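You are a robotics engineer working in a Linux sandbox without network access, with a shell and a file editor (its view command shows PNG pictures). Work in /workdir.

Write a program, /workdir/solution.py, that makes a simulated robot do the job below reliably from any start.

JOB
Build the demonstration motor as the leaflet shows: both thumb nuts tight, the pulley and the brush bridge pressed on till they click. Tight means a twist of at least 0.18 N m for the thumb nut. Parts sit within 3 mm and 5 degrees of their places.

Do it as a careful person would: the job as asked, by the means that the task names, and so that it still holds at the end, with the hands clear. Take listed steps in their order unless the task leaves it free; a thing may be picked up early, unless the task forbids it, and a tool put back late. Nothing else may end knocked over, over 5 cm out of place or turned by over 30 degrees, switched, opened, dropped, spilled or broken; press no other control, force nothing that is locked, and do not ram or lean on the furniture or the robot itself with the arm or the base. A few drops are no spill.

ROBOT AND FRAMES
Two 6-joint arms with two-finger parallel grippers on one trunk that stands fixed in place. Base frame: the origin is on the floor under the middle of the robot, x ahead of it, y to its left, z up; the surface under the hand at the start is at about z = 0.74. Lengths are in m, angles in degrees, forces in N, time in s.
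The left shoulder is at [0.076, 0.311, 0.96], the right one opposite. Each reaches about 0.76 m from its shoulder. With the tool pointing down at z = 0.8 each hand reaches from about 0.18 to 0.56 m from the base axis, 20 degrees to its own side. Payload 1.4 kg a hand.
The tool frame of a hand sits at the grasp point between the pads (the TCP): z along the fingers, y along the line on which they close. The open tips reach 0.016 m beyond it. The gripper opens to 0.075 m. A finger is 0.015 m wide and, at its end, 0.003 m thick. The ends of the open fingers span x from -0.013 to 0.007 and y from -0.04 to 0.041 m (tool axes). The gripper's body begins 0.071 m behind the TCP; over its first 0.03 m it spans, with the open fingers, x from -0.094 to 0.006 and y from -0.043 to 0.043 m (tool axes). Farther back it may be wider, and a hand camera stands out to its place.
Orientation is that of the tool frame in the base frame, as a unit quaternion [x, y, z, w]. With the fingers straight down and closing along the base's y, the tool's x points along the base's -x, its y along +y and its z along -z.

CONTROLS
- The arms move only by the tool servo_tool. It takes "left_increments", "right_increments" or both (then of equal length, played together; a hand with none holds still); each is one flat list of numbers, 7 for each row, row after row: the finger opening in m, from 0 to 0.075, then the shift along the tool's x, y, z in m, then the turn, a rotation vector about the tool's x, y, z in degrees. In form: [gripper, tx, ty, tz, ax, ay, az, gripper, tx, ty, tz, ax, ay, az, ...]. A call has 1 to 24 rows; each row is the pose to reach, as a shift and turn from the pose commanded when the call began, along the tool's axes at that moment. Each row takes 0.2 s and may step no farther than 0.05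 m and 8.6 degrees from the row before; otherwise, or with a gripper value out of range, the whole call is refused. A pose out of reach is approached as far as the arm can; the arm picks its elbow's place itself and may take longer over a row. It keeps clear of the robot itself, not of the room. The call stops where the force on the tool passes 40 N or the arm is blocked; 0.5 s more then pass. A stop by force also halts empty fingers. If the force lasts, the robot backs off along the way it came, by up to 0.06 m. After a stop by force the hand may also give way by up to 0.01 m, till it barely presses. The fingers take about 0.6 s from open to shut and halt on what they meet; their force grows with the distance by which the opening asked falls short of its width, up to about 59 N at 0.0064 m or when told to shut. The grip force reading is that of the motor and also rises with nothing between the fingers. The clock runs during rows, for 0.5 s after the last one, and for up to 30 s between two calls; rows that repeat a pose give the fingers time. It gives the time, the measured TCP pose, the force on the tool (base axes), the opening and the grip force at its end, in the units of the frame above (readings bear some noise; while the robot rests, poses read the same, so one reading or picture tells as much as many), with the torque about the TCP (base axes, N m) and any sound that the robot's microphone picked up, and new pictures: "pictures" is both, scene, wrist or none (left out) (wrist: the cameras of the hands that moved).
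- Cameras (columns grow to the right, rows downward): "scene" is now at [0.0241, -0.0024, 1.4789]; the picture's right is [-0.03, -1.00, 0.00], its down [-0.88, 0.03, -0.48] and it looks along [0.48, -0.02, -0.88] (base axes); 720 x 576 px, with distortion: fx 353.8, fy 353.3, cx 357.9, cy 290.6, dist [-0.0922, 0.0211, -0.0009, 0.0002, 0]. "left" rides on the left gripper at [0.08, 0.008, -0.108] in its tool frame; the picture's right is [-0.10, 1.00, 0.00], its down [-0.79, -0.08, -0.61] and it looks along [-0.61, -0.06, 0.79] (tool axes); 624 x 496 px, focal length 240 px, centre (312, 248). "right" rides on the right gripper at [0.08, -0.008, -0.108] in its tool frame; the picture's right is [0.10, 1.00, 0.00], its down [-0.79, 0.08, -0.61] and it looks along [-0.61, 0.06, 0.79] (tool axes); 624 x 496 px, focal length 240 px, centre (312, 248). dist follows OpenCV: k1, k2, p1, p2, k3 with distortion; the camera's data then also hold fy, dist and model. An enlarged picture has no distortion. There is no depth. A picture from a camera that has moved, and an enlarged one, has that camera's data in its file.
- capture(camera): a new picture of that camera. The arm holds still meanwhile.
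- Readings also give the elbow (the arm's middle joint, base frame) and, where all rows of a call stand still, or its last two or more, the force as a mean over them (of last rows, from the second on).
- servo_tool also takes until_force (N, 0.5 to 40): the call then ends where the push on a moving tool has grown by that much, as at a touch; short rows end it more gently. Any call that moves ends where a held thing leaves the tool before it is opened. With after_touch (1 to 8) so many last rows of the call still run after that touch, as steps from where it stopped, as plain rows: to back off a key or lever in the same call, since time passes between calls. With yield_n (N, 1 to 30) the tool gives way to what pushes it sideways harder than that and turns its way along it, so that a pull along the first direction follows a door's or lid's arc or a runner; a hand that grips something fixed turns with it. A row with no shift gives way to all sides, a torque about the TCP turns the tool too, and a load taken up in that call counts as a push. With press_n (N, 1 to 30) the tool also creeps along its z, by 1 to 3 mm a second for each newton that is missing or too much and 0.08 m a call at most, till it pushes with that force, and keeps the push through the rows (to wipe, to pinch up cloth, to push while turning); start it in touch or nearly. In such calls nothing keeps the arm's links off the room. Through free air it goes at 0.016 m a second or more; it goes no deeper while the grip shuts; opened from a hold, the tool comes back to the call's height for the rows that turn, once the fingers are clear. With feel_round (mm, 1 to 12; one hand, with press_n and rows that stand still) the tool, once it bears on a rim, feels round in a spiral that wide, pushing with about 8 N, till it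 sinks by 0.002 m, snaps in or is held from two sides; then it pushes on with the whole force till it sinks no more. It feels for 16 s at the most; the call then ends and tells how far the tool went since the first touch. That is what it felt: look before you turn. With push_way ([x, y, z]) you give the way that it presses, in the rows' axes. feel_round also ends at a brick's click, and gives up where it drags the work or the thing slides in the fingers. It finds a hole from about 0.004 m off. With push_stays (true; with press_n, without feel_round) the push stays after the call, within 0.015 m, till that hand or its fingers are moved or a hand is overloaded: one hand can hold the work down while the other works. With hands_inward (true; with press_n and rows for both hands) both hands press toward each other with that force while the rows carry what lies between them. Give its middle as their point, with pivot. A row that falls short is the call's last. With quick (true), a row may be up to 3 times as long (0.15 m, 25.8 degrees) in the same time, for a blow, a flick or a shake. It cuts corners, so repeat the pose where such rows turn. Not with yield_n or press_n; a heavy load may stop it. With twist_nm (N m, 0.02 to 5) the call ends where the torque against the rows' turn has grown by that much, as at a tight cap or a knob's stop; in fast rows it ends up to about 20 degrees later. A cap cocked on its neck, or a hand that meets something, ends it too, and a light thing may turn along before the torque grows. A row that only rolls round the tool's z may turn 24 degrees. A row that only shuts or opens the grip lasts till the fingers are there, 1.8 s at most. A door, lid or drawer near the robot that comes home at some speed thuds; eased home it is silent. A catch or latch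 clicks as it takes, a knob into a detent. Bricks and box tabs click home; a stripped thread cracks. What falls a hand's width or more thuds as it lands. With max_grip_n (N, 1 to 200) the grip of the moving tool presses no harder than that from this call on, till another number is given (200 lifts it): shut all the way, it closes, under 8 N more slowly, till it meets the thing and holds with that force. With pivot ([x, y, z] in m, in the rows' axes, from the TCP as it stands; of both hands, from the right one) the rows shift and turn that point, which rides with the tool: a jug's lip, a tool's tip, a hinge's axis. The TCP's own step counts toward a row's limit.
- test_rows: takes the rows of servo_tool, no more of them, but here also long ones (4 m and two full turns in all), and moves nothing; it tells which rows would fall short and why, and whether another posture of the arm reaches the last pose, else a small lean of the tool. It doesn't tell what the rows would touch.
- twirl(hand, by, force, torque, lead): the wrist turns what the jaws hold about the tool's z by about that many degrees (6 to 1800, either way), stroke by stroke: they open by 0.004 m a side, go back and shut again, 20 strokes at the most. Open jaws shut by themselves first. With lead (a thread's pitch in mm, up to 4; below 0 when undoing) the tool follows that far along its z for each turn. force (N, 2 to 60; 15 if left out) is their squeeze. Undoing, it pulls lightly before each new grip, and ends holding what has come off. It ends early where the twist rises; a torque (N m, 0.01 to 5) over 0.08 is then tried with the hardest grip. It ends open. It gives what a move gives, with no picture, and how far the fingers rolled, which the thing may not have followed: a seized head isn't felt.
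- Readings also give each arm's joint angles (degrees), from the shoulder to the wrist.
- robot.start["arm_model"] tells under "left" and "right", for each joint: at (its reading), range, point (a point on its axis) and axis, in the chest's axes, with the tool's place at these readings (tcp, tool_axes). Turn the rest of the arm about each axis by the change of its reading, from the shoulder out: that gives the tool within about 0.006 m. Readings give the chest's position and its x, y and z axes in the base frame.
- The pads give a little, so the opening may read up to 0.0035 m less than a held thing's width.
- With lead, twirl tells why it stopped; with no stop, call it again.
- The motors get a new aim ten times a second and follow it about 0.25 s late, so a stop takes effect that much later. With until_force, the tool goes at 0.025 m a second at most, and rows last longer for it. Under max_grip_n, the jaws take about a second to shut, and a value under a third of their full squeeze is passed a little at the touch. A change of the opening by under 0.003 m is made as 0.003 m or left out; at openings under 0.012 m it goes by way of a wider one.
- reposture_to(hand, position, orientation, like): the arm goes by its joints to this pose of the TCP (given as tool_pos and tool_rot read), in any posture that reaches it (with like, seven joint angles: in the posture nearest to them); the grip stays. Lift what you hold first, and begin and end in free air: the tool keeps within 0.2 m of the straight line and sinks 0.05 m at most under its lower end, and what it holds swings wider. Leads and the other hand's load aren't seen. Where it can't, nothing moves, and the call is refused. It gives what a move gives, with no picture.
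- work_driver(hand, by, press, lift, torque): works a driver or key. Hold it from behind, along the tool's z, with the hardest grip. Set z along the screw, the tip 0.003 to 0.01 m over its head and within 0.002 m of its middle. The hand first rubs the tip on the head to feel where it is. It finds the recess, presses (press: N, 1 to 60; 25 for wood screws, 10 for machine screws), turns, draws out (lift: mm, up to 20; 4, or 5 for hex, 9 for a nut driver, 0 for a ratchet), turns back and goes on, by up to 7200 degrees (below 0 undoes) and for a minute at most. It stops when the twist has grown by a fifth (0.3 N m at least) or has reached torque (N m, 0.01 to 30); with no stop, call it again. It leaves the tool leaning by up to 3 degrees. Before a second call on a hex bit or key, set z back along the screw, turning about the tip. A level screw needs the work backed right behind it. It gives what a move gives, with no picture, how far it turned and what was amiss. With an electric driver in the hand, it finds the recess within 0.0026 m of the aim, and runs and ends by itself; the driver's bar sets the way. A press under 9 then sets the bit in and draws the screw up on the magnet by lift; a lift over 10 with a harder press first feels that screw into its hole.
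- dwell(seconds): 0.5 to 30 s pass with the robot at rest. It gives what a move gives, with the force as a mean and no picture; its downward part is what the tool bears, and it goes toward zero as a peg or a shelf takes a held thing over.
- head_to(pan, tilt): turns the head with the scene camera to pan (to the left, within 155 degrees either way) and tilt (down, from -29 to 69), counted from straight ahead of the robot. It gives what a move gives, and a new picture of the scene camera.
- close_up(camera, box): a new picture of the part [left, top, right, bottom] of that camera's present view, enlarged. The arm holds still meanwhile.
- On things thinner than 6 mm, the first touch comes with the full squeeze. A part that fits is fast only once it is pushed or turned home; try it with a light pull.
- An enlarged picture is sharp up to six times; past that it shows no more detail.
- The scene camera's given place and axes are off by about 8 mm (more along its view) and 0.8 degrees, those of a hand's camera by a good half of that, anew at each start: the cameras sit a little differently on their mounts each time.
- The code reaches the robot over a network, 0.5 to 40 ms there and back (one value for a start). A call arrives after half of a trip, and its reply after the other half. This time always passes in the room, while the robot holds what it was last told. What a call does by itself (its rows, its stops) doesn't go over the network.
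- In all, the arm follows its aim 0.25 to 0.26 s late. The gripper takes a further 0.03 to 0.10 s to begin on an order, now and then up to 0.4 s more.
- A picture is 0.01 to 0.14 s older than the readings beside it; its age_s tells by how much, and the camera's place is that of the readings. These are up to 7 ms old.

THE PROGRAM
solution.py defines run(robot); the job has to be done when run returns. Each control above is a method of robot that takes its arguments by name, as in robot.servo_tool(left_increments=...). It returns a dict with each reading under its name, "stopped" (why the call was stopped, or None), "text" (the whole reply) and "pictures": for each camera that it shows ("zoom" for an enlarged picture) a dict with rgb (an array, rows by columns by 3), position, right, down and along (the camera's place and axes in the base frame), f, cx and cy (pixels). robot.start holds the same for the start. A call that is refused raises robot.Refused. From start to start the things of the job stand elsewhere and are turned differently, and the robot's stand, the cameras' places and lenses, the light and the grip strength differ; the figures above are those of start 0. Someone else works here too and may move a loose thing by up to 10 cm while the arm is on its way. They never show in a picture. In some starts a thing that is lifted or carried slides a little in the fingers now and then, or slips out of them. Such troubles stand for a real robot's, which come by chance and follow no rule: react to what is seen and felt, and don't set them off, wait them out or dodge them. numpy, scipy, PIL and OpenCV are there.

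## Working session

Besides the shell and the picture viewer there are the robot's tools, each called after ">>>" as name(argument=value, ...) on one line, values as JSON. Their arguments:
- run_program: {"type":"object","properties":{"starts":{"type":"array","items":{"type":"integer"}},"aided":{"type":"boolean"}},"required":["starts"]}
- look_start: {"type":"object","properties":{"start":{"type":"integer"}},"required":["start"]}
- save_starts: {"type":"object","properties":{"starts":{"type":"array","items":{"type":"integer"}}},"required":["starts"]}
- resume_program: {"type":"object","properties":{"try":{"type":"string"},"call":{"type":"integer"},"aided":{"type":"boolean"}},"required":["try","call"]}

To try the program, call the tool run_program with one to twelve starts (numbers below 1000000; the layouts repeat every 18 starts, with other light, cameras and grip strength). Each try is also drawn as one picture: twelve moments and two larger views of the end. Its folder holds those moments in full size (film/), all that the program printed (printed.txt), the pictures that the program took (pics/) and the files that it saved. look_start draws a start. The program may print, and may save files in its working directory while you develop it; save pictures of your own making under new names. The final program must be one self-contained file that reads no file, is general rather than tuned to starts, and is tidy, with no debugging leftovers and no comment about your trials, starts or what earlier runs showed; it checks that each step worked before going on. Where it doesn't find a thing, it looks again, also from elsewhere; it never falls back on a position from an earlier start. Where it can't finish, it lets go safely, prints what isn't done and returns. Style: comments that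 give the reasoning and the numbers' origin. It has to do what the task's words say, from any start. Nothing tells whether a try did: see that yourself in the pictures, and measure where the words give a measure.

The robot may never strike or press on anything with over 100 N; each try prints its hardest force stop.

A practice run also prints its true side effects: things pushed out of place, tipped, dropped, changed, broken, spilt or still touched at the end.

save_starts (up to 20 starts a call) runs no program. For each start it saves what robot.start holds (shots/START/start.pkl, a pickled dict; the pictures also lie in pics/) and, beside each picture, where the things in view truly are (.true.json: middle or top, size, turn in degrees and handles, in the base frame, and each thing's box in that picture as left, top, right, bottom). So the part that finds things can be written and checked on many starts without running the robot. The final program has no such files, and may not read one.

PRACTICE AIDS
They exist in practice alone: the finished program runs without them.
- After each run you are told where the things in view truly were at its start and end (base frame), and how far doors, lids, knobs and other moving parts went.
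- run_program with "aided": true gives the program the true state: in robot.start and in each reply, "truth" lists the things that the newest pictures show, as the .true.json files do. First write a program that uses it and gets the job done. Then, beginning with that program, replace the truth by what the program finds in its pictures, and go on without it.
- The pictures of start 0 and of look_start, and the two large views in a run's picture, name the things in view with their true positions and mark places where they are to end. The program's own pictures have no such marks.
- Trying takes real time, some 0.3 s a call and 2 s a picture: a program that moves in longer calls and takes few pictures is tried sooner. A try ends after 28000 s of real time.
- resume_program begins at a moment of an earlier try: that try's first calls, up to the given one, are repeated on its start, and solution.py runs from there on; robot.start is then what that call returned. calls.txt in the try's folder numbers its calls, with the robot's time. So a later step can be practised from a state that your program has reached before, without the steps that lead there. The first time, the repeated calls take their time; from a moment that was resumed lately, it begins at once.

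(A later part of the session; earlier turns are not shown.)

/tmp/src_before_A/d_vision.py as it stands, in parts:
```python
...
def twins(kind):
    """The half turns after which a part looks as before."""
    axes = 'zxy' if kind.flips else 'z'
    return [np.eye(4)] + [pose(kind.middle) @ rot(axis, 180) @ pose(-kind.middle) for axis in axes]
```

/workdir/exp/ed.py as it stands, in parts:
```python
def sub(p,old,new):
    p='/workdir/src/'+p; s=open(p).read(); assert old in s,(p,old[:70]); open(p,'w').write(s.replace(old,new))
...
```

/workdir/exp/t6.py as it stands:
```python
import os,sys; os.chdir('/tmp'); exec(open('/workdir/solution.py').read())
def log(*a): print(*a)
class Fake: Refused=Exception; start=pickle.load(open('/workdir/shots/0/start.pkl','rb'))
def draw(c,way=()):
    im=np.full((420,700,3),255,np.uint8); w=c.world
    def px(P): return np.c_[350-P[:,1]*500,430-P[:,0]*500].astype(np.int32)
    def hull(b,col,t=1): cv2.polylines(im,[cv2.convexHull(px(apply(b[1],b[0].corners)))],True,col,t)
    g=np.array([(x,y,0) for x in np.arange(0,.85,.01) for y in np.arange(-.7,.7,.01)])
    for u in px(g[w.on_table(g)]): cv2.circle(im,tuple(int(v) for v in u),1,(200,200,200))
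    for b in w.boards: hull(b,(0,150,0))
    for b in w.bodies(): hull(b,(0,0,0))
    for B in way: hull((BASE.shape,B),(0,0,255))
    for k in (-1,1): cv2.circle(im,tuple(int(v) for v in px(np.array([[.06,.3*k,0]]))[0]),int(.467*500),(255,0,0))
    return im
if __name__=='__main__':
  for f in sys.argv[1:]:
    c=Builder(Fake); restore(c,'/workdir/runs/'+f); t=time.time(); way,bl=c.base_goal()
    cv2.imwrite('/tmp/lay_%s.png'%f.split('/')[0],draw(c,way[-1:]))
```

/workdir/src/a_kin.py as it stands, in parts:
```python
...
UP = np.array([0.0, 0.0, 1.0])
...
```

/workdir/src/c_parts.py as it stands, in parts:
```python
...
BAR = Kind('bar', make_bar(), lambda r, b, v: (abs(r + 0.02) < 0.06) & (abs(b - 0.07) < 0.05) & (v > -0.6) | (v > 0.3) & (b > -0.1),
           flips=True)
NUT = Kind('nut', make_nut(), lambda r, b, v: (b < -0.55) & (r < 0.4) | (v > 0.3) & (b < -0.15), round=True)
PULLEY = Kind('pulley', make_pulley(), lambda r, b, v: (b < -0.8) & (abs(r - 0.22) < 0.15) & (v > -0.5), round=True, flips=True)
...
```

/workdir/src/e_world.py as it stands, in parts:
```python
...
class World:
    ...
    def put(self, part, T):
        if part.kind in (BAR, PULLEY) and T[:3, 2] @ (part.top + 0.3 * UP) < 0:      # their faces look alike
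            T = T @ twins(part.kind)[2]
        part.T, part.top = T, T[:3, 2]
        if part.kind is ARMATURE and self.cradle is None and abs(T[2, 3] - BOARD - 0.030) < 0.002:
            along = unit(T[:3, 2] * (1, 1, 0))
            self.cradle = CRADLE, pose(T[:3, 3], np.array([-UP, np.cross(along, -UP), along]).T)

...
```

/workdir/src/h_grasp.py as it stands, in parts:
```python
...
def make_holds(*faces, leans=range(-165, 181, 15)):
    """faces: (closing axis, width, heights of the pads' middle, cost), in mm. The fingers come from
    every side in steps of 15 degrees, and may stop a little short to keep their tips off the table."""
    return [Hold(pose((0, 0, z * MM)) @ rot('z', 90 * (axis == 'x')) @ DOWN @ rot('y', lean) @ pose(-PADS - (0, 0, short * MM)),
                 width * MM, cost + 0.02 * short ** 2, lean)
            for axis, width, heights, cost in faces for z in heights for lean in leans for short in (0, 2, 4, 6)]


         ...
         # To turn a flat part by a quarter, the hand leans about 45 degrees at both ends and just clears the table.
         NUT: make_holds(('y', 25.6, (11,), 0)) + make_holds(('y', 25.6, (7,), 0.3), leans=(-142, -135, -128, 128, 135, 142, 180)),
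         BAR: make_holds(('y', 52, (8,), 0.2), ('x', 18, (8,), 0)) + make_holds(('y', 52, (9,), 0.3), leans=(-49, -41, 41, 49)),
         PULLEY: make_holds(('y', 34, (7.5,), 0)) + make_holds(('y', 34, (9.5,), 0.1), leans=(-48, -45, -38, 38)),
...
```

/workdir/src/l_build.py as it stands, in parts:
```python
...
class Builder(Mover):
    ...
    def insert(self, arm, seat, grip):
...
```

```bash
cd /workdir; cat src/l_build.py
```

```text
# ---------------------------------------------------------------- building the motor

TIGHT = 0.32        # N m as read: the 0.18 that is asked, and 0.14 that the joints' friction may add to the reading


class Builder(Mover):
    def fit_part(self, seat):
        """One step of the leaflet; after a trouble it goes on from where the part has got to."""
        part = next((part for part in self.world.parts if part.seat is seat), None) or self.mount(seat)
        if seat.kind is NUT and not part.fastened:
            self.tighten(part)
        if seat.kind is PULLEY and not part.fastened:
            self.squeeze(part)
        if seat.kind is BRIDGE and not part.fastened:
            self.unseat(part, seat.T)
        self.confirm(part)

    def mount(self, seat):
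        """Takes a part to its seat, by way of other grips if need be."""
        world = self.world
        for _ in range(9):
            parts = [part for part in world.parts if part.kind is seat.kind and not part.seat]
            if all(part.T is None for part in parts):
                self.sweep(parts[0])
            parts = [part for part in parts if part.on_base is not None] or [part for part in parts if part.T is not None]
            t = time.process_time()
            plans = [plan for plan in (self.plan(part, seat, False) for part in parts) if plan and plan[0] < 3.3]
            for part in sorted(parts, key=lambda part: -part.T[2, 2]):
                plans = plans or [plan for plan in [self.plan(part, seat)] if plan]
            part = min(plans, key=lambda plan: plan[0])[1][0][0].part if plans else parts[0]
            neighbour = self.leaning_on(part) if plans else self.hindering(part, seat)
            if neighbour:
                self.put_aside(neighbour)
                continue
            if not plans:
                self.fetch_base()
                raise Trouble('no grip brings the %s to its place' % seat.kind.name)
            cost, moves = min(plans, key=lambda plan: plan[0])
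            log('PLAN', seat.name, '%.1f' % cost, [(a.arm.hand[0], g.hold.lean, round(g.hold.width / MM), round(g.cost, 1), round(h.cost, 1)) for a, g, b, h in moves], 'cpu %.1f' % (time.process_time() - t))
            here, take, _, leave = moves[0]
            if len(moves) > 1:
                self.shift(moves[0])
            elif self.pick(here.arm, part, take):
                self.insert(here.arm, seat, leave)
                return part
        raise Trouble('the %s can\'t be brought to its place' % seat.kind.name)

    def loose(self, but):
        return [part for part in self.world.parts if part is not but and part.T is not None and part.on_base is None]

    def leaning_on(self, part):
        for other in self.loose(part) if lies_flat(part.kind, part.T, 10) else ():
            if other.kind is not ARMATURE and not lies_flat(other.kind, other.T, 10) and clearance(part.body, other.body) < 0.002:
                return other

    def hindering(self, part, seat):
        """A loose part without which there would be a plan, or else a close neighbour."""
        place = seat.kind.shape, self.world.base.T @ seat.T
        others = sorted(self.loose(part), key=lambda other: min(clearance(part.body, other.body, 0.2), 0.6 * clearance(place, other.body, 0.3)))
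        for other in others[:4]:
            T, other.T = other.T, None
            plan, other.T = self.plan(part, seat), T
            if plan:
                return other
        return next((other for other in others if clearance(part.body, other.body, 0.06) < 0.05), None)

    def insert(self, arm, seat, grip):
        part, base, self.trying = arm.load, self.world.base.T, grip.T
        place = inv(base) @ grip.T @ inv(grip.hold.G)
        if part.kind is NUT:                            # it goes on with the wrist turned back for the first stroke
            wrench = Wrench(arm, seat, base, inv(arm.grasp))
            if len(wrench.yaws) < 3:
                raise Trouble('the nut lies badly in the fingers')
            place = seat.T @ rot('z', wrench.yaws[0])
        job = Insertion(self, arm, seat, place)
        self.travel(arm, job.at(seat.clear))
        for _ in range(4):
            job.line_up()
            if self.start_nut(job, wrench) if part.kind is NUT else self.press_on(job) if part.kind in (PULLEY, BRIDGE) else job.lower():
                part.seat, part.on_base, part.fastened = seat, seat.T, arm.clicked and part.kind in (PULLEY, BRIDGE)
                self.release(arm, Wrench.WIDE if part.kind is NUT else grip.opening)
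                part.fastened &= arm.clicked
                return self.world.move_base(self.world.base.T)
            log('BACK OFF')
            job.back_off()
        raise Trouble('the %s won\'t go in' % seat.name)

    def press_on(self, job):
        job.arm.clicked = False
        if not job.feed(job.seat.entry - 0.005):
            return False
        mark(self, 'press_' + job.seat.kind.name)
        job.feed(0.002, 3)
        if job.beside() > 0.0045 and not job.arm.clicked:
            return False
        job.press(18 if job.seat.kind is PULLEY else 22)
        return True

    def squeeze(self, part):
        """Presses the pulley home between the fingers, one on its face and one behind its post, which
        can't slide the base. If even that gives no click, it has to go on the other way round."""
        base, wide = self.world.base.T, 0.056
        places = [pose((0.0805, y, z)) @ rot('z', yaw) @ DOWN @ rot('y', tilt) @ pose((0, 0, -0.016))
                  for y, z in ((-0.013, 0.046), (-0.006, 0.058)) for yaw in (90, 270) for tilt in range(-45, 46, 15)]
        options = [(min(arm.spare(base @ G), arm.spare(shifted(base @ G, 0.04 * UP))), arm, G) for arm in self.arms for G in places]
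        options = [(min(spare, 15) + 3000 * self.room(arm, base @ G, wide, far=0.004), arm, G) for spare, arm, G in options if spare > 3]
        if options:
            _, arm, G = max(options, key=lambda option: option[0])
            self.park(*(other for other in self.arms if other is not arm))
            arm.grip(wide)
            self.travel(arm, shifted(base @ G, 0.04 * UP))
            G, arm.clicked = self.base_seen(arm, part.middle) @ G, False
            arm.approach(G, UP, 0.025, 0.015, 0.007, 0)
            if gap(arm.T, G)[0] > 0.005:
                raise Trouble('the fingers met something beside the pulley')
            for force in (25, 45):
                if not arm.clicked:
                    arm.grip(0.0, force)
                    log('  squeeze', force, arm.width, arm.clicked, six(inv(G) @ arm.T))
            part.fastened = arm.clicked
            arm.grip(wide)
            self.rise(arm)
        if not part.fastened:
            self.unseat(part, part.seat.T @ twins(PULLEY)[2])

    def start_nut(self, job, wrench):
        """Sets the nut on its stud and gives it a first turn; a light pull tells if the thread has caught."""
        arm = job.arm
        if not job.feed(job.seat.entry - 0.001, 7, job.seat.entry + 0.0005) or job.beside() > 0.004:
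            return False
        arm.move(job.at(job.left() - 0.003), 0.03)
        log('  on stud', job.state(), arm.force)
        wrench.base, wrench.tool = job.base, pose(job.left() * UP) @ inv(arm.grasp)
        wrench.turn(wrench.yaws[1:], 3.0, twist_nm=0.15)
        height = arm.T[2, 3]
        arm.move(shifted(arm.T, 0.006 * UP), 0.03)
        log('  pull', round((arm.T[2, 3] - height) / MM, 1), arm.force)
        if arm.T[2, 3] - height < 0.003:
            return True
        wrench.tool = pose(0.015 * UP) @ wrench.tool
        arm.move(wrench.at(wrench.yaw()))
        wrench.turn(wrench.yaws[::-1])
        return False

    def tighten(self, part):
        seat, world = part.seat, self.world
        wrench = max((Wrench(arm, seat, world.base.T) for arm in self.arms), key=lambda w: len(w.yaws) + 4 * (w.arm is self.nearest(part)))
        if len(wrench.yaws) < 3:
            raise Trouble('no hand can turn the %s' % seat.name)
        arm, start = wrench.arm, wrench.yaws[0]
        self.park(*(other for other in self.arms if other is not arm))
        if arm.opening != Wrench.WIDE:
            arm.grip(Wrench.WIDE)
        self.travel(arm, shifted(wrench.at(start), 0.035 * UP))
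        wrench.base, found = self.examine(arm, part)
        if found.support < 0.45:
            self.unseat(part, None)
        arm.approach(wrench.at(start), UP, 0.02, 0.008, 0)
        mark(self, 'nut_%d' % SEATS.index(seat))
        for _ in range(2 + int(150 / np.ptp(wrench.yaws))):
            if not part.fastened:
                wrench.run_down()
                part.fastened = wrench.draw_tight(TIGHT)
                wrench.go_back()
        self.rise(arm)
        if not part.fastened:
            raise Trouble('the %s doesn\'t get tight' % seat.name)

    def nearest(self, part):
        return min(self.arms, key=lambda arm: np.linalg.norm(arm.T[:3, 3] - part.middle))

    def examine(self, arm, part, *also):
        """The base's pose and the fit of a part in its seat, as this arm's camera sees them."""
        kind, seat, world = part.kind, part.seat, self.world
        base = self.base_seen(arm, part.middle)
        view = arm.look(part.middle, kind.radius + 0.015, arm.white)
        others = [(shape, base @ inv(world.base.T) @ T) for shape, T in world.bodies([part])] + [(arm.shape(camera=False), arm.T)]
        found = Fit(None, -1)
        for i, place in enumerate([*also] + [shifted(seat.T, seat.out * out) for out in (0, 0.004, 0.009)]):
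            if found.support < 0.8 or i <= len(also):
                guess = base @ place
                new = fit(kind.shape, guess, [view], others, 0.003, (guess, (0.002, 0.002, 0.002, 3, 3, 20 if kind.round else 3)))
                new = world.judge(kind, new, view, others)
                found = new if new.support > found.support + 0.04 else found
        note('seated', view, [(kind.shape, found.T)] + others, kind.name, '%.2f' % found.support, found.count, (apply(inv(base) @ found.T, kind.middle) - apply(seat.T, kind.middle)).round(4) / MM, six(inv(base) @ found.T @ inv(seat.T))[3:])
        return base, found

    def vantages(self, part):
        """Arms and poses from which to look at a part on the base, each from another side."""
        options = [(arm, self.viewpoint(arm, part.middle, 0.19, yaw, tilt)) for arm in self.arms for tilt in (10, -15) for yaw in range(0, 360, 30)]
        options = [(arm, T) for arm, T in options if arm.reaches(T, 5) and self.room(arm, T) > 0.02]
        P, others, chosen = apply(part.T, part.kind.shape.filling), self.world.bodies([part]), []
        for arm, T in sorted(options, key=lambda o: hidden((o[1] @ o[0].mount)[:3, 3], P, others).mean() + 0.3 * gap(o[0].T, o[1])[0]):
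            if all(gap(T, S)[1] > 50 for _, S in chosen):
                chosen.append((arm, T))
        return chosen[:2]

    def confirm(self, part):
        """Measures how a part sits, and looks from other sides before it believes bad news. The
        limits keep within the job's 3 mm and 5 degrees; the bars need the armature quite home."""
        kind, seat, arm, bad, enough = part.kind, part.seat, self.nearest(part), [], 0.55
        proud, tilted = (0.001, 1.5) if kind is ARMATURE else (0.0022, 4)
        views = [(arm, None)] * int(np.linalg.norm(arm.T[:3, 3] - part.middle) < 0.13)
        for arm, T in itertools.chain(views, (view for _ in [0] for view in self.vantages(part))):
            if T is not None:
                self.park(*(other for other in self.arms if other is not arm))
                self.travel(arm, T)
            base, found = self.examine(arm, part, *bad)
            if found.support > enough:
                sits = aligned(kind, inv(base) @ found.T, seat.T)
                off = apply(sits, kind.middle) - apply(seat.T, kind.middle)
                if off @ seat.out < proud and np.linalg.norm(off) < 0.0035 and gap(sits, seat.T)[1] < tilted:
                    return
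                if not part.fastened:                   # a poorer fit doesn't overrule this one
                    enough = max(enough, found.support - 0.07)
                bad = [sits]
        self.unseat(part, bad[0] if bad else None)

    def unseat(self, part, on_base):
        name = part.seat.name
        part.seat, part.on_base, part.T, part.fastened = None, on_base, None, False
        self.world.move_base(self.world.base.T)
        part.top = UP if on_base is None else part.T[:3, 2]
        raise Trouble('the %s doesn\'t sit in its place' % name)

    # ---- the whole job

    def prepare(self):
        self.first_look()
        for arm in self.arms:
            self.calibrate(arm, 4)
            self.park(arm)

    def let_go(self):
        """Sets down whatever is held, and draws the empty hands up."""
        for arm in self.arms:
            if arm.load and arm.width < arm.hold.width - 0.006:
                arm.lose_load()
            if arm.load:
                arm.load.T = arm.T @ arm.grasp
                if self.room(arm, arm.T) < 0.015:
                    self.lift(arm, self.way_off(arm.load))
                self.put_back(arm)
            elif arm.T[2, 3] < 0.9:
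                arm.follow([arm.q])
                if arm.opening == 0:
                    arm.grip(min(OPEN, arm.width + 0.012))
                self.rise(arm, 0.06)

    def persist(self, step, *args):
        """Does a step; after a trouble it frees the hands, looks afresh and tries again."""
        for attempt in range(7):
            try:
                if attempt:
                    self.let_go()
                    if step != self.prepare:
                        self.look_again()
                        mark(self, 't%d' % self.robot.n)
                return step(*args)
            except (Trouble, ValueError, self.robot.Refused) as trouble:
                last = trouble
                if not isinstance(trouble, Trouble): log('ERROR', traceback.format_exc())
                if self.trying is not None:
                    self.shunned.append(self.trying)
                self.trying = None
                print('Trying again:', trouble)
                log('TROUBLE', trouble)
        raise Trouble(last)

    def build(self):
        self.persist(self.prepare)
        mark(self, 'cal')
        self.persist(self.fetch_base)
        mark(self, 'base')
        for seat in SEATS:
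            self.shunned = []
            self.persist(self.fit_part, seat)
            mark(self, str(SEATS.index(seat)))
        for seat in SEATS:                              # the magnets alone stand loose, so they are checked once more
            if seat.kind in (RED, BLUE):
                self.persist(self.fit_part, seat)
        self.park()
        log('DONE')
```

```bash
cd /workdir; cat lg; ./lg 026_start37 "CHECKPOINT 9" 120 | cut -c1-220; tail -30 runs/026_start37/printed.txt
```

```text
#!/bin/bash
# lg RUN [from-regex] [n]
sed 's/  */ /g; s/np.float64//g' runs/$1/log.txt | grep -v 'joints allow a turn about the tool.s z of: [^,]*, [^,]*$' | grep -v "'stops so far: [0-9]*'\]$" | sed 's/"[a-z]* joints allow[^"]*",* *//' | grep -v '^cal\|^drag\|^sync' | cut -c1-200 | awk -v p="${2:-.}" '$0~p{f=1} f' | head -${3:-100}
CHECKPOINT 9 call 823 sim 1219 wall 1933 cpu 72
PLAN brush bridge 3.0 [('r', 45, 52, (0.4), (0.4)), ('r', -15, 52, (0.1), (0.2))] cpu 0.1
n113_sight bridge 0.78 0.002 [-1. -0.4 -0.4] [-3.5 -4.2 -0.5]
pick right bridge lean 45 w 51.2/52.0 [-1.4 0.3 0. -0.3 -0.3 0.1] drop 1.7 [-0.3 0.5 1.15]
n114_held bridge 0.89 167 [-0.5 0.1 0.5 -0.1 -0.1 -0.2]
n115_held bridge 0.88 177 [-0.5 -0.1 0.5 -0. -0.3 -0.1]
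down [ 5.9 -2.8 3.7 -0.4 -1.2 -0.2] [ 1.1 -0.2 3. ]
PLAN brush bridge 1.3 [('r', -15, 52, (0.1), (0.2))] cpu 0.0
n116_sight bridge 0.96 0.002 [-0.9 0.3 -0.4] [ 4.5 -2.9 5.8]
pick right bridge lean -15 w 51.2/52.0 [ 0.6 -0.1 1. -0.1 -0. -0.1] drop -3.0 [-0.48 0.08 0.75]
n117_held bridge 0.94 188 [ 0.3 0.1 -0.5 -0.2 0.1 -0.2]
n118_held bridge 0.91 188 [ 0.1 0. -0.2 0.1 0. 0.1]
n119_base 0.74 120 [-0.7 1.3 -1.6 -0.2 -0.1 0.3]
n120_held bridge 0.93 159 [ 0. 0. -0.1 0. -0.1 0.2]
n121_base 0.82 148 [ 0. 0.8 -2.1 -0.1 -0.6 0.2]
lined [-0.1 -0.3 16.2 0.2 -0.2 -0. ]
 feed 1 [-1.8 -2.3 15.1 -0.3 0.2 -0.1] [0.8 0.4 3.3]
 feed wiggle 0 [ 1.3 0.6 11.9 -0.1 -0.4 -0.1] [0.4 0.5 1. ]
 feed 0 [ 1.6 -1. 8.7 -0.2 -0.3 0. ] [ 0.4 0. -0.4]
 feed 0 [ 0.9 0.2 5.1 -0.1 -0.4 -0.1] [0.5 0.2 1.1]
CHECKPOINT press_bridge call 879 sim 1293 wall 2027 cpu 75
 feed 0 [ 2.3 -1.5 2.3 -0. -0.3 0.1] [-0.6 -0.9 3.2]
 feed 1 [ 0.6 0.1 1.6 0.1 -0.3 0. ] [0.6 0.8 4. ]
 press 4 [ 2.3 -1.1 1.3 0.1 -0.3 0.2] [0. 0.8 5.8] False
 press 6 [ 1.1 0.6 0.8 0.1 -0.5 0. ] [0.2 0.6 9.8] False
 press 8 [ 2.5 -0.7 0.2 0.1 -0.3 0.1] [ 0.7 -0.2 12.2] False
 press 10 [ 1.1 1. -0. 0.2 -0.3 -0. ] [-0.4 0.8 12.7] False
 press 12 [ 1.3 1.1 -0.3 0.2 -0.4 -0. ] [-0.4 0.9 12.7] False
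 SAYS 887 servo_tool ['heard: snap']
 press 14 [ 2. 1.1 -1.9 0.3 -0.3 0.1] [-1.1 0.9 16.3] True
n122_base 0.71 127 [-1.2 0.7 -0.7 0.6 -0.5 0.6]
n123_seated bridge 0.61 132 [3.4 0.7 1.5] [-0.6 0.9 0.5]
TROUBLE the brush bridge doesn't sit in its place
base 0.90 [ 0.3 0.2 0.2 0.1 -0.3 0.3]
PLAN brush bridge 1.9 [('r', -15, 52, (0.2), (0.5))] cpu 0.5
n124_sight bridge 0.92 0.002 [-0.4 1. -0.5] [ 1.4 0.6 -1.4]
 SAYS 908 servo_tool ['heard: pop']
pick right bridge lean -15 w 51.2/52.0 [-0.5 0.1 -0.8 -0.2 0. 0.7] drop 2.0 [-0.84 -0.85 1.4 ]
TROUBLE the bridge is stuck
base 0.91 [ 0. 0. 0.2 0.1 -0.3 -0. ]
PLAN brush bridge 3.3 [('l', -45, 52, (0.4), (1.8))] cpu 1.7
n125_sight bridge 0.83 0.002 [-0.8 -2.3 0.9] [ 1.3 -0.4 -1.1]
pick left bridge lean -45 w 51.2/52.0 [ 0.4 -1.3 -0.3 0.1 -0.2 -0. ] drop 2.0 [-0.09 0.36 1.27]
n126_held bridge 0.91 191 [ 0.3 0.1 -0.7 0. 1.6 0.1]
n127_held bridge 0.90 191 [-0. -0. -0. -0. 0.1 -0. ]
n128_base 0.87 91 [ 1.3 -3.3 0.2 0. -0. 0.5]
n129_held bridge 0.87 121 [-0.2 0.1 0.2 -0.5 -1. -0.4]
n130_base 0.00 0 [ 0.6 -0.1 -0.3 -0. -0. -0.2]
TROUBLE the base is not where it was
n131_held bridge 0.90 191 [ 0.2 -0.1 -0.3 0.5 1. 0.4]
down [-1.2 0.8 -3.8 0.1 -0.1 -0. ] [-4.6 0.7 11. ]
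base 0.88 [-1.3 3.3 0.1 0.1 -0.3 -0.5]
PLAN brush bridge 4.5 [('l', -45, 52, (0.4), (3.0))] cpu 2.6
n132_sight bridge 0.91 0.002 [ 0.1 0.5 -0.3] [-1.8 0.3 -1.1]
pick left bridge lean -45 w 51.2/52.0 [0.3 0. 0.7 0.2 0.1 0.1] drop 3.2 [-1.45 0.43 3.78]
n133_held bridge 0.92 191 [-1.1 0.1 0.6 -0.2 -0.3 0.1]
n134_held bridge 0.91 191 [-0.1 -0. 0.1 -0.1 0.3 0. ]
n135_base 0.87 94 [ 2.4 -1.7 -0.3 0. -0.2 0.2]
n136_held bridge 0.83 121 [-0.1 0. -0. -0.2 0.4 -0.2]
n137_base 0.65 10 [ 0.2 -2. 0. -0. 0. -0.5]
lined [-0.1 -1.2 17.9 -0.3 -0.1 0.2]
 feed 0 [-0.9 0.7 13.7 0.1 0.2 -0.1] [-0.9 0. 1.2]
 feed 1 [-3.1 0.3 13.7 0.2 0.6 0.2] [-1.4 0. 1.6]
 feed wiggle 2 [-4.8 0.6 13.8 0. 1.1 -0. ] [-0.6 -0.3 3.8]
n138_held bridge 0.84 110 [ 0. 0. 0.1 -0. -1.3 0.1]
n139_base 0.91 4 [ 1.5 1.4 -0.7 -0. -0.1 0. ]
 feed look 3 [-3.7 1.4 14.5 0.4 0.7 -0.1] [0.1 1.5 1.9]
 feed wiggle 4 [-4.4 -0.1 14. -0.2 1. 0.4] [-1.3 3.3 2.6]
 feed (1.3, 0) 5 [-5.6 2.9 14.5 0.3 0.9 -0.1] [-0.1 0.3 1.1]
 feed (-1.3, 0) 6 [-3.8 1.9 15.4 0.3 1. 0. ] [ 1.5 -1.1 1. ]
 feed (0, 1.3) 7 [-2.3 0.6 14.5 0.3 0.5 0.1] [-0.1 0.2 2.3]
 feed (0, -1.3) 8 [-2.4 3.2 14.5 0.2 0.2 -0.1] [-1.5 0.7 2.5]
 feed wiggle 9 [-5.6 0.4 14.7 -0.5 1.2 -0. ] [0.4 0.5 0.9]
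 feed (2.4, 0) 10 [-5.2 0.5 14.3 0.2 0.6 0. ] [-0.6 -0.3 2.5]
 feed (-2.4, 0) 11 [-1.9 2.4 15.4 0.4 0.8 0. ] [ 0.8 -0.4 0.6]
 feed (0, 2.4) 12 [-3. -0. 14.5 0.4 0.7 -0.1] [-0.2 0.7 3.4]
 feed (0, -2.4) 13 [-3.2 4.3 14.5 0.3 0.5 -0. ] [-0.1 0. 2. ]
BACK OFF
n140_held bridge 0.92 191 [ 0.1 -0.1 -0.1 0.2 0.8 0.1]
n141_base 0.88 90 [ 2.1 -1.2 0.3 0. 0. 0.3]
n142_held bridge 0.84 126 [-0.1 0. -0. -0.1 0.6 -0. ]
n143_base 0.70 9 [ 0.9 -1.1 -0.3 0. -0.1 0.2]
lined [-0.2 -0.3 16. 0.1 0.1 0.2]
 feed 0 [-0.4 0.8 12.7 0. 0.3 0. ] [-0.9 0.6 1.3]
 feed 0 [-0. -0.6 7.3 0.1 0.3 0. ] [0.4 0.6 0.5]
CHECKPOINT press_bridge call 1061 sim 1506 wall 2327 cpu 86
 feed 0 [-0.3 -0.5 2.1 0. 0.2 -0.1] [-0.7 0.9 -0.9]
 feed 1 [-0.6 -0.3 1.4 0.1 0.2 0.2] [-0.9 0.7 2.1]
 press 4 [ 0.6 0.4 -0.1 0.1 -0. -0.2] [-1.1 -0.2 4.9] False
 press 6 [ 1. 0.2 -0.9 0.1 -0.1 0.1] [-1.3 1. 9.5] False
 press 8 [ 1.8 1. -1.8 0.3 -0.1 -0.3] [-2.6 0.3 13.2] False
 press 10 [ 2.8 1.8 -2.8 0.1 -0.2 -0.3] [-0.5 1.2 13.2] False
 SAYS 1068 servo_tool ['heard: snap']
 press 12 [ 3.6 0.9 -4.6 0. -0.3 -0.3] [-2.3 -0.4 16.2] True
n144_base 0.87 8 [ 0.8 -0.4 -0.4 0. -0. 0.6]
n145_seated bridge 0.83 113 [-0. -0.5 0.7] [-0.1 -0. 0.9]
CHECKPOINT 10 call 1074 sim 1519 wall 2354 cpu 87
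n146_base 0.88 8 [-0.6 -0.3 -0.6 0.1 -0.3 0.6]
n147_seated red magnet 0.82 97 [ 1.1 -1.2 0.6] [ 0.3 -0.4 -0.5]
n148_base 0.87 8 [-0.7 -0.3 -0.6 0.1 -0.3 0.6]
n149_seated blue magnet 0.85 82 [1. 0.2 0.4] [1.4 1. 0.1]
DONE
Trying again: the pulley lies badly in the fingers
Trying again: the brush bridge doesn't sit in its place
Trying again: the bridge is stuck
Trying again: the base is not where it was
```

```bash
cd /workdir; cat /tmp/d3.py; echo ------; cat /tmp/d6.py; ls runs | tail -30
```

```text
import sys,json; sys.argv=sys.argv[:1]; __name__='x'; exec(open('/workdir/exp/t6.py').read())
def show(plan): print(plan and ('%.1f'%plan[0],[(a.arm.hand[0],g.hold.lean,round(g.hold.width/MM),round(float(g.cost),1),round(float(h.cost),1)) for a,g,b,h in plan[1]]))
def load(f):
    c=Builder(Fake); S=restore(c,'/workdir/runs/'+f)
    for a,q in zip(c.arms,S['q']): a.q=q
    return c
if len(sys.argv)<2 and __file__=='/tmp/d3.py':
  c=load('026_start32/cp_8.pkl')
  part=c.world.parts[2]; plan=c.plan(part,SEATS[9]); here,take,_,leave=plan[1][0]; arm=here.arm
  T=shifted(take.T,0.05*way_out(take.T)); q=arm.joints_for(T); arm.width=take.opening; t=time.time(); print(len(c.route(arm,q)),time.time()-t)
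  c=load('026_start39/cp_5.pkl'); part=[p for p in c.world.parts if p.kind is NUT and not p.seat][0]; print(six(part.T))
  for R in (np.eye(4),rot('x',180)):
    part.T=pose((0.29,0.132,0.7535))@R@pose(-NUT.middle); show(c.plan(part,SEATS[6]))
  c=load('026_start33/cp_8.pkl'); part=c.world.parts[2]
  for R in (rot('x',90),rot('x',-90)):
    part.T=pose((0.592,0.042,0.750))@rot('z',117)@R@pose(-BLUE.middle); show(c.plan(part,SEATS[9])); show(c.plan(part))
    for a in c.arms:
      s=Site(c,a,part,part.T); print([(h.lean,round(float(x),1),s.grip(i) and round(s.grip(i).cost,1)) for i,(h,x) in enumerate(zip(s.holds,s.costs.copy())) if x<99])
------
__file__='x'; exec(open('/tmp/d3.py').read())
c=load('026_start39/cp_5.pkl'); part=[p for p in c.world.parts if p.kind is NUT and not p.seat][0]
part.T=pose((0.29,0.132,0.7535))@rot('x',180)@pose(-NUT.middle); show(c.plan(part,SEATS[6]))
c=load('026_start31/cp_3.pkl'); part=[p for p in c.world.parts if p.kind is BAR and not p.seat][0]
print(six(part.T),part.T[:3,:3]); T=pickle.load(open('/workdir/runs/026_start31/n039_sight.pkl','rb'))['r']['things'][0]; c.world.put(part,T); print(six(part.T),part.T[:3,:3])
for a in c.arms:
    s=Site(c,a,part,part.T); print([(h.lean,round(h.width/MM),round(float(x),1),s.grip(i) and round(s.grip(i).cost,1)) for i,(h,x) in enumerate(zip(s.holds,s.costs.copy())) if x<99])
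show(c.plan(part,SEATS[4])); show(c.plan(part))
020_start0
021_start0
022_start0
023_start0
024_start0
025_start18
025_start19
025_start20
025_start21
025_start22
025_start23
025_start24
025_start25
025_start26
025_start27
025_start28
025_start29
026_start30
026_start31
026_start32
026_start33
026_start34
026_start35
026_start36
026_start37
026_start38
026_start39
026_start40
026_start43
027_start40
```

```bash
cd /workdir; cat > /tmp/e1.py <<'EOF'
import sys; sys.path.insert(0,'/workdir/exp')
from ed import *
sub('e_world.py',"""        if part.kind in (BAR, PULLEY) and T[:3, 2] @ (part.top + 0.3 * UP) < 0:      # their faces look alike
            T = T @ twins(part.kind)[2]
""","""        # The two faces of a bar or a pulley look alike: the upper one is its top, and on edge, the one that was.
        if part.kind in (BAR, PULLEY) and T[:3, 2] @ (UP if abs(T[2, 2]) > 0.6 else part.top + 0.3 * UP) < 0:
            T = T @ twins(part.kind)[2]
""")
sub('h_grasp.py',"""         NUT: make_holds(('y', 25.6, (11,), 0)) + make_holds(('y', 25.6, (7,), 0.3), leans=(-142, -135, -128, 128, 135, 142, 180)),
""","""         NUT: make_holds(('y', 25.6, (11,), 0), leans=(*range(-165, 181, 15), -40, 40)) + make_holds(('y', 25.6, (6,), 0.3), leans=(-140, 140, 180)),
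""")
EOF
python /tmp/e1.py; ./mk.sh exp/full.py; python /tmp/d6.py; ./lg 026_start43 "CHECKPOINT 4" 70 | cut -c1-180; grep -h "seated nut" runs/02[56]_*/log.txt | sed 's/  */ /g' | cut -d' ' -f3-9 | awk '{printf "%s; ", $0}'
```

```text
('5.8', [('r', -140, 26, 0.4, 0.5), ('l', 40, 26, 0.5, 0.4), ('r', 0, 26, 0.0, 0.1)])
[258.2 348.8 755.   49.1 -76.   69.7] [[-0.15 -0.96 -0.24]
 [ 0.15  0.21 -0.96]
 [ 0.98 -0.18  0.11]]
[253.  344.3 754.4 -20.1  16.4  78.3] [[ 0.18 -0.98 -0.  ]
 [ 0.9   0.16  0.41]
 [-0.4  -0.08  0.91]]
[(-15, 52, 1.2, np.float64(1.2)), (-15, 52, 1.2, np.float64(1.2)), (-15, 52, 1.2, np.float64(1.2)), (-15, 52, 1.2, np.float64(1.2)), (0, 52, 1.0, np.float64(1.0)), (0, 52, 1.0, np.float64(1.0)), (0, 52, 1.0, np.float64(1.0)), (0, 52, 1.0, np.float64(1.0)), (30, 18, 0.7, np.float64(0.7)), (30, 18, 0.7, np.float64(0.7)), (30, 18, 0.7, np.float64(0.7)), (30, 18, 0.7, np.float64(0.7))]
[]
('2.2', [('l', 0, 52, 1.0, 0.0)])
('2.2', [('l', 0, 52, 1.0, 0.0)])
CHECKPOINT 4 call 298 sim 376 wall 664 cpu 34
PLAN thumb nut at the commutator end 2.2 [('l', 0, 26, (1.2), (0.1))] cpu 0.2
RESTATE left [ 0. 0.1 1.4 -0.2 0. -0.1] [-0.3 -1.1 2.4 -1.5 -0.2 -0.6] None
n047_sight nut 0.88 0.009 [ 0.5 0.3 -0.1] [0.6 5.5 3.6]
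pick left nut lean 0 w 24.8/25.6 [ 1.1 -0.7 -0.6 -0. 0.4 -0. ] drop 4.0 [-0.21 -0.25 0.86]
n048_held nut 0.70 73 [ 0.6 -0.1 0.6 -0.8 1.6 -2.1]
n049_held nut 0.78 72 [ 0.1 0.1 -0.1 -0.2 -0.1 -4.2]
n050_base 0.86 286 [-0.5 -1.3 0.1 0.1 -0.2 -0. ]
n051_held nut 0.83 74 [-0.2 -0. 0.2 -0. 0.1 -2.3]
n052_base 0.86 236 [-1.4 -2.7 -0.6 -0.1 -0.4 0.4]
lined [-0. -0. 11.9 0. 0.4 -0.2]
 feed 0 [ 0.2 -0. 6.1 0. 0.1 -0.1] [-0.6 0.2 -0.1]
 on stud [ 0.2 0.1 5.8 0. 0.1 -0.1] [-0.3 0.2 3.1]
 turn 0.3 [-0.7 0.8 -0.3 -0.3 -0. 0. ] [ 0.7 -1.7 4.4] [-0.08 0.06 0.04] w 24.8 None
 pull 1.1 [ 0.7 -0.4 -3.6]
n053_base 0.86 289 [-0.4 -0.6 -0.7 0. -0.3 -0. ]
n054_seated nut 0.90 72 [0.1 0.3 6.2] [ -0.2 0.6 -11.5]
CHECKPOINT nut_5 call 338 sim 437 wall 763 cpu 37
 SAYS 340 servo_tool ['stopped in row 6 (left hand): the torque grew by the amount asked; the commanded pose is now the measured one']
STOPPED left stopped in row 6 (left hand): the torque grew by the amount asked; the commanded pose is now the measured one
 turn 146.9 [16.3 -2.2 2.1 -0. 4.2 -0. ] [ 3.1 -1.8 3.7] [-0.05 -0.01 0. ] w 23.8 stopped in row 6 (left hand): the torque grew by the amount asked; the commanded pose is now the m
 turn 0.1 [-1.6 -0.4 4.3 -0. -0. -0. ] [ 1.1 -0.7 -0.2] [-0.02 0.01 -0.02] w 47.8 None
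 tight 0.32 1.36 0.5 [1.6 0.6 3.7] [-1.8 -0.3 -4.3] [-0.11 0.15 0.21] w 25.0
 tight 0.32 2.58 0.4 [-0.6 0.2 3.8] [-1.3 -0.2 -3.7] [0.03 0.31 0.29] w 25.0
 tight 0.32 2.77 -0.3 [1.2 0.3 4.4] [-1.8 1.4 0.1] [-0.05 0.04 0.38] w 25.0
 tight 0.32 2.6 -0.8 [1.1 0.4 3.7] [-1. 0. -2.6] [-0.04 0.18 0.37] w 25.0
 turn 0.1 [ 0.5 -2. 2.1 -0.1 0.1 -0. ] [ 1.8 -1.1 -0.7] [-0.01 -0.01 -0.03] w 48.0 None
n055_base 0.86 293 [ 0.6 -0.1 0.4 0. -0.4 -0.2]
n056_seated nut 0.95 75 [0.2 0.3 6.1] [ -0.2 0.2 -12.8]
RESTATE left [-0. 0.4 -0.9 0.4 -0.1 0. ] [ 0.3 -0.8 0.8 -0.5 0.4 0.5] None
n057_base 0.86 197 [ 1.2 -0.2 -0.6 0.1 -0.3 -0.3]
n058_seated nut 0.96 75 [-0.1 0.7 5.9] [ -0.7 0.1 -13.2]
n059_base 0.88 365 [-0.5 1.2 0.5 0.1 0.1 -0.3]
n060_seated nut 0.94 75 [-0.1 -0.4 5.1] [ 0.7 -0.4 -12.5]
TROUBLE the thumb nut at the commutator end doesn't sit in its place
base 0.90 [-0.6 0.5 -0.3 -0.1 0.1 -0.1]
PLAN thumb nut at the commutator end 1.3 [('l', 0, 26, (0.1), (0.2))] cpu 0.1
n061_sight nut 0.94 0.002 [ 0.2 0.1 -0. ] [ 0. -0.7 2.9]
pick left nut lean 0 w 23.2/25.6 [ 1.5 -0.2 1.1 0.1 -0. -0. ] drop 2.0 [-1.32 0.83 0.59]
TROUBLE the nut is stuck
base 0.89 [ 0. 0.1 -0.3 -0. 0.1 -0. ]
PLAN thumb nut at the commutator end 2.2 [('l', 0, 26, (1.0), (0.2))] cpu 0.2
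n062_sight nut 0.95 0.002 [ 0.2 -2. 0. ] [-0.8 -0.7 -0.5]
pick left nut lean 0 w 24.5/25.6 [-1.2 0.7 0.6 0. -0.1 -0.2] drop 2.0 [-0.25 0.51 0.91]
TROUBLE the nut is stuck
base 0.90 [-0.6 -1.6 -0.3 -0. 0.1 0.8]
PLAN thumb nut at the commutator end 1.8 [('l', 0, 26, (0.7), (0.2))] cpu 0.2
n063_sight nut 0.79 0.002 [-1.2 0.9 0. ] [ 0.5 -3. -0. ]
pick left nut lean 0 w 24.5/25.6 [ 1.5 0.8 -0.6 -0.1 0.1 -0.2] drop 2.0 [-1.34 0.83 1.04]
TROUBLE the nut is stuck
base 0.89 [ 0.2 0.7 -0.3 -0.1 0. -0.3]
PLAN thumb nut at the commutator end 3.2 [('l', 0, 26, (1.5), (0.7))] cpu 0.4
n064_sight nut 0.97 0.002 [ 0.4 -1.5 -0. ] [-1.3 1.3 1.4]
pick left nut lean 0 w 24.8/25.6 [ 0.4 -0.4 -1.3 0.2 -0. -0.1] drop 2.0 [1.29 0.01 1.83]
TROUBLE the nut is stuck
base 0.89 [-0.5 -1.9 -0.4 -0. 0.1 0.9]
PLAN thumb nut at the commutator end 3.1 [('l', 0, 26, (1.4), (0.6))] cpu 0.2
n065_sight nut 0.92 0.002 [-2.4 0.4 0. ] [ 0.3 -3.6 0.8]
pick left nut lean 0 w 24.5/25.6 [-0.4 -0.3 0. 0. -0. 0.3] drop 2.0 [-0.19 0.31 1.14]
TROUBLE the nut is stuck
base 0.89 [-0. 0.1 -0.4 -0.1 0.1 -0. ]
PLAN thumb nut at the commutator end 2.7 [('l', -15, 26, (0.0), (0.1)), ('l', 0, 26, (0.0), (0.6))] cpu 0.9
n066_sight nut 0.82 0.002 [ 0.2 -2.5 0. ] [0.5 0.8 0.1]
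pick left nut lean -15 w 23.5/25.6 [-0.5 1.1 1. -0.1 0.2 -0.2] drop 2.0 [-0.26 -0.11 1.99]
TROUBLE the nut is stuck
GAVE UP the nut is stuck
0.98 75 [-0. 0.1 6.2] [ 0.1; 0.94 75 [-0.1 0.1 0.8] [ 0.; 0.95 75 [0. 0.1 5.6] [ 0.2; 0.89 75 [-0.1 -0.2 0.9] [ 0.2; 0.92 72 [-0.1 0.4 6. ] [-0.; 0.95 75 [-0.3 0.3 0.8] [-0. 0.; 0.97 75 [-0.1 0.2 6.3] [0.1 0.1; 0.94 75 [-0. 0.3 0.7] [-0.1 0.2; 0.92 75 [0. 0.5 5.8] [-0.1 -0.; 0.90 72 [0.1 0.8 0.1] [-0.3 -0.; 0.96 75 [-0.3 3.1 2.4] [-0.4 -0.7; 0.92 75 [-0.3 3.1 -3.3] [-0.7 -0.8; 0.96 75 [ 0.2 2.9 -2.1] [-0.9; 0.90 75 [ 0.2 -0.4 0.2] [-0.1; 0.65 75 [ 0.7 -1.4 4.7] [; 0.89 75 [ 0.4 -1.1 0.5] [; 0.95 75 [ 0.4 -0.5 5.6] [; 0.92 75 [ 0.4 -0.5 0.2] [; 0.95 75 [0. 0.2 5.8] [-0.3 0.4; 0.97 75 [ 0. -0. 0.4] [-0.1; 0.95 75 [-0.3 -0. 6.4] [ 0.2; 0.96 75 [-0.3 -0.1 0.6] [ 0.1; 0.98 75 [-0. 0.1 5.6] [ -0.; 0.96 75 [-0. -0. 0.4] [ 0.3; 0.97 75 [-0.4 -0. 5.7] [ 0.1; 0.95 75 [-0.1 0.1 0.8] [ 0.1; 0.94 75 [0. 0.2 6. ] [-0.1; 0.92 75 [-0.1 0.3 0.4] [-0.1 -0.3; 0.88 74 [ 0.1 -0. 5.3] [; 0.91 75 [-0. -0.2 0.3] [ 0.3; 0.84 72 [-0. 0.2 6.3] [ 0.5; 0.87 75 [0.1 0.1 0.6] [ 0.4; 0.86 75 [0.2 0.5 6.8] [ -0.2; 0.98 75 [ 0.1 -0.1 0.5] [; 0.98 75 [-0.1 0.1 5.9] [ 0.; 0.93 75 [0.1 0.2 0.7] [-0.2 -0.2; 0.94 75 [-0.2 -0.2 6.3] [ 0.6; 0.96 75 [-0.1 -0.1 0.4] [ 0.3; 0.96 75 [0.1 0.3 5.5] [ 0.1; 0.96 75 [0. 0.1 0.5] [ -0.; 0.95 75 [-0.2 0.3 5.9] [-0.1 -0.2; 0.88 75 [-0.1 -0.1 1. ] [; 0.95 75 [-0. 0.2 6.5] [ -0.1; 0.94 75 [-0.1 0.1 0.9] [-0.1 -0.1; 0.96 75 [ 2.8 -0.2 4.7] [0.1; 0.96 75 [ 0.2 -0.3 0.6] [; 0.85 75 [0.1 0.6 6.3] [-0. 0.; 0.96 75 [0.1 0.5 0.2] [ -0.2; 0.97 75 [0.2 0.2 5.3] [ 0.2; 0.94 75 [ 0.1 0.2 -0.1] [; 0.96 75 [-0.3 0.1 6.6] [-0.2 -0.4; 0.96 75 [-0.5 0.1 1.1] [ 0.; 0.82 72 [ 0.1 -0.5 6.6] [; 0.89 75 [ 0.1 -0.2 1.1] [; 0.71 75 [0.1 0.3 5.3] [0.4 0.8; 0.93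 75 [0.1 0. 0.6] [0.1 0.1; 0.96 75 [-0.1 0.1 6.6] [-0. -0.1; 0.77 74 [-0.4 0.2 0.4] [-0.1 0.2; 0.93 75 [-0.1 -0. 6.6] [ 0.1; 0.91 75 [0.2 0.1 0.9] [ 0.; 0.95 75 [0.4 0.1 6.2] [-0.1 0.3; 0.97 75 [0.2 0.4 0.6] [-0.4 -0.2; 0.95 75 [ 0.1 -0.2 7. ]; 0.97 75 [ 0.2 -0.1 1.4] [; 0.90 72 [0.1 0.3 6.2] [ -0.2; 0.95 75 [0.2 0.3 6.1] [ -0.2; 0.96 75 [-0.1 0.7 5.9] [ -0.7; 0.94 75 [-0.1 -0.4 5.1] [ 0.7; 
```

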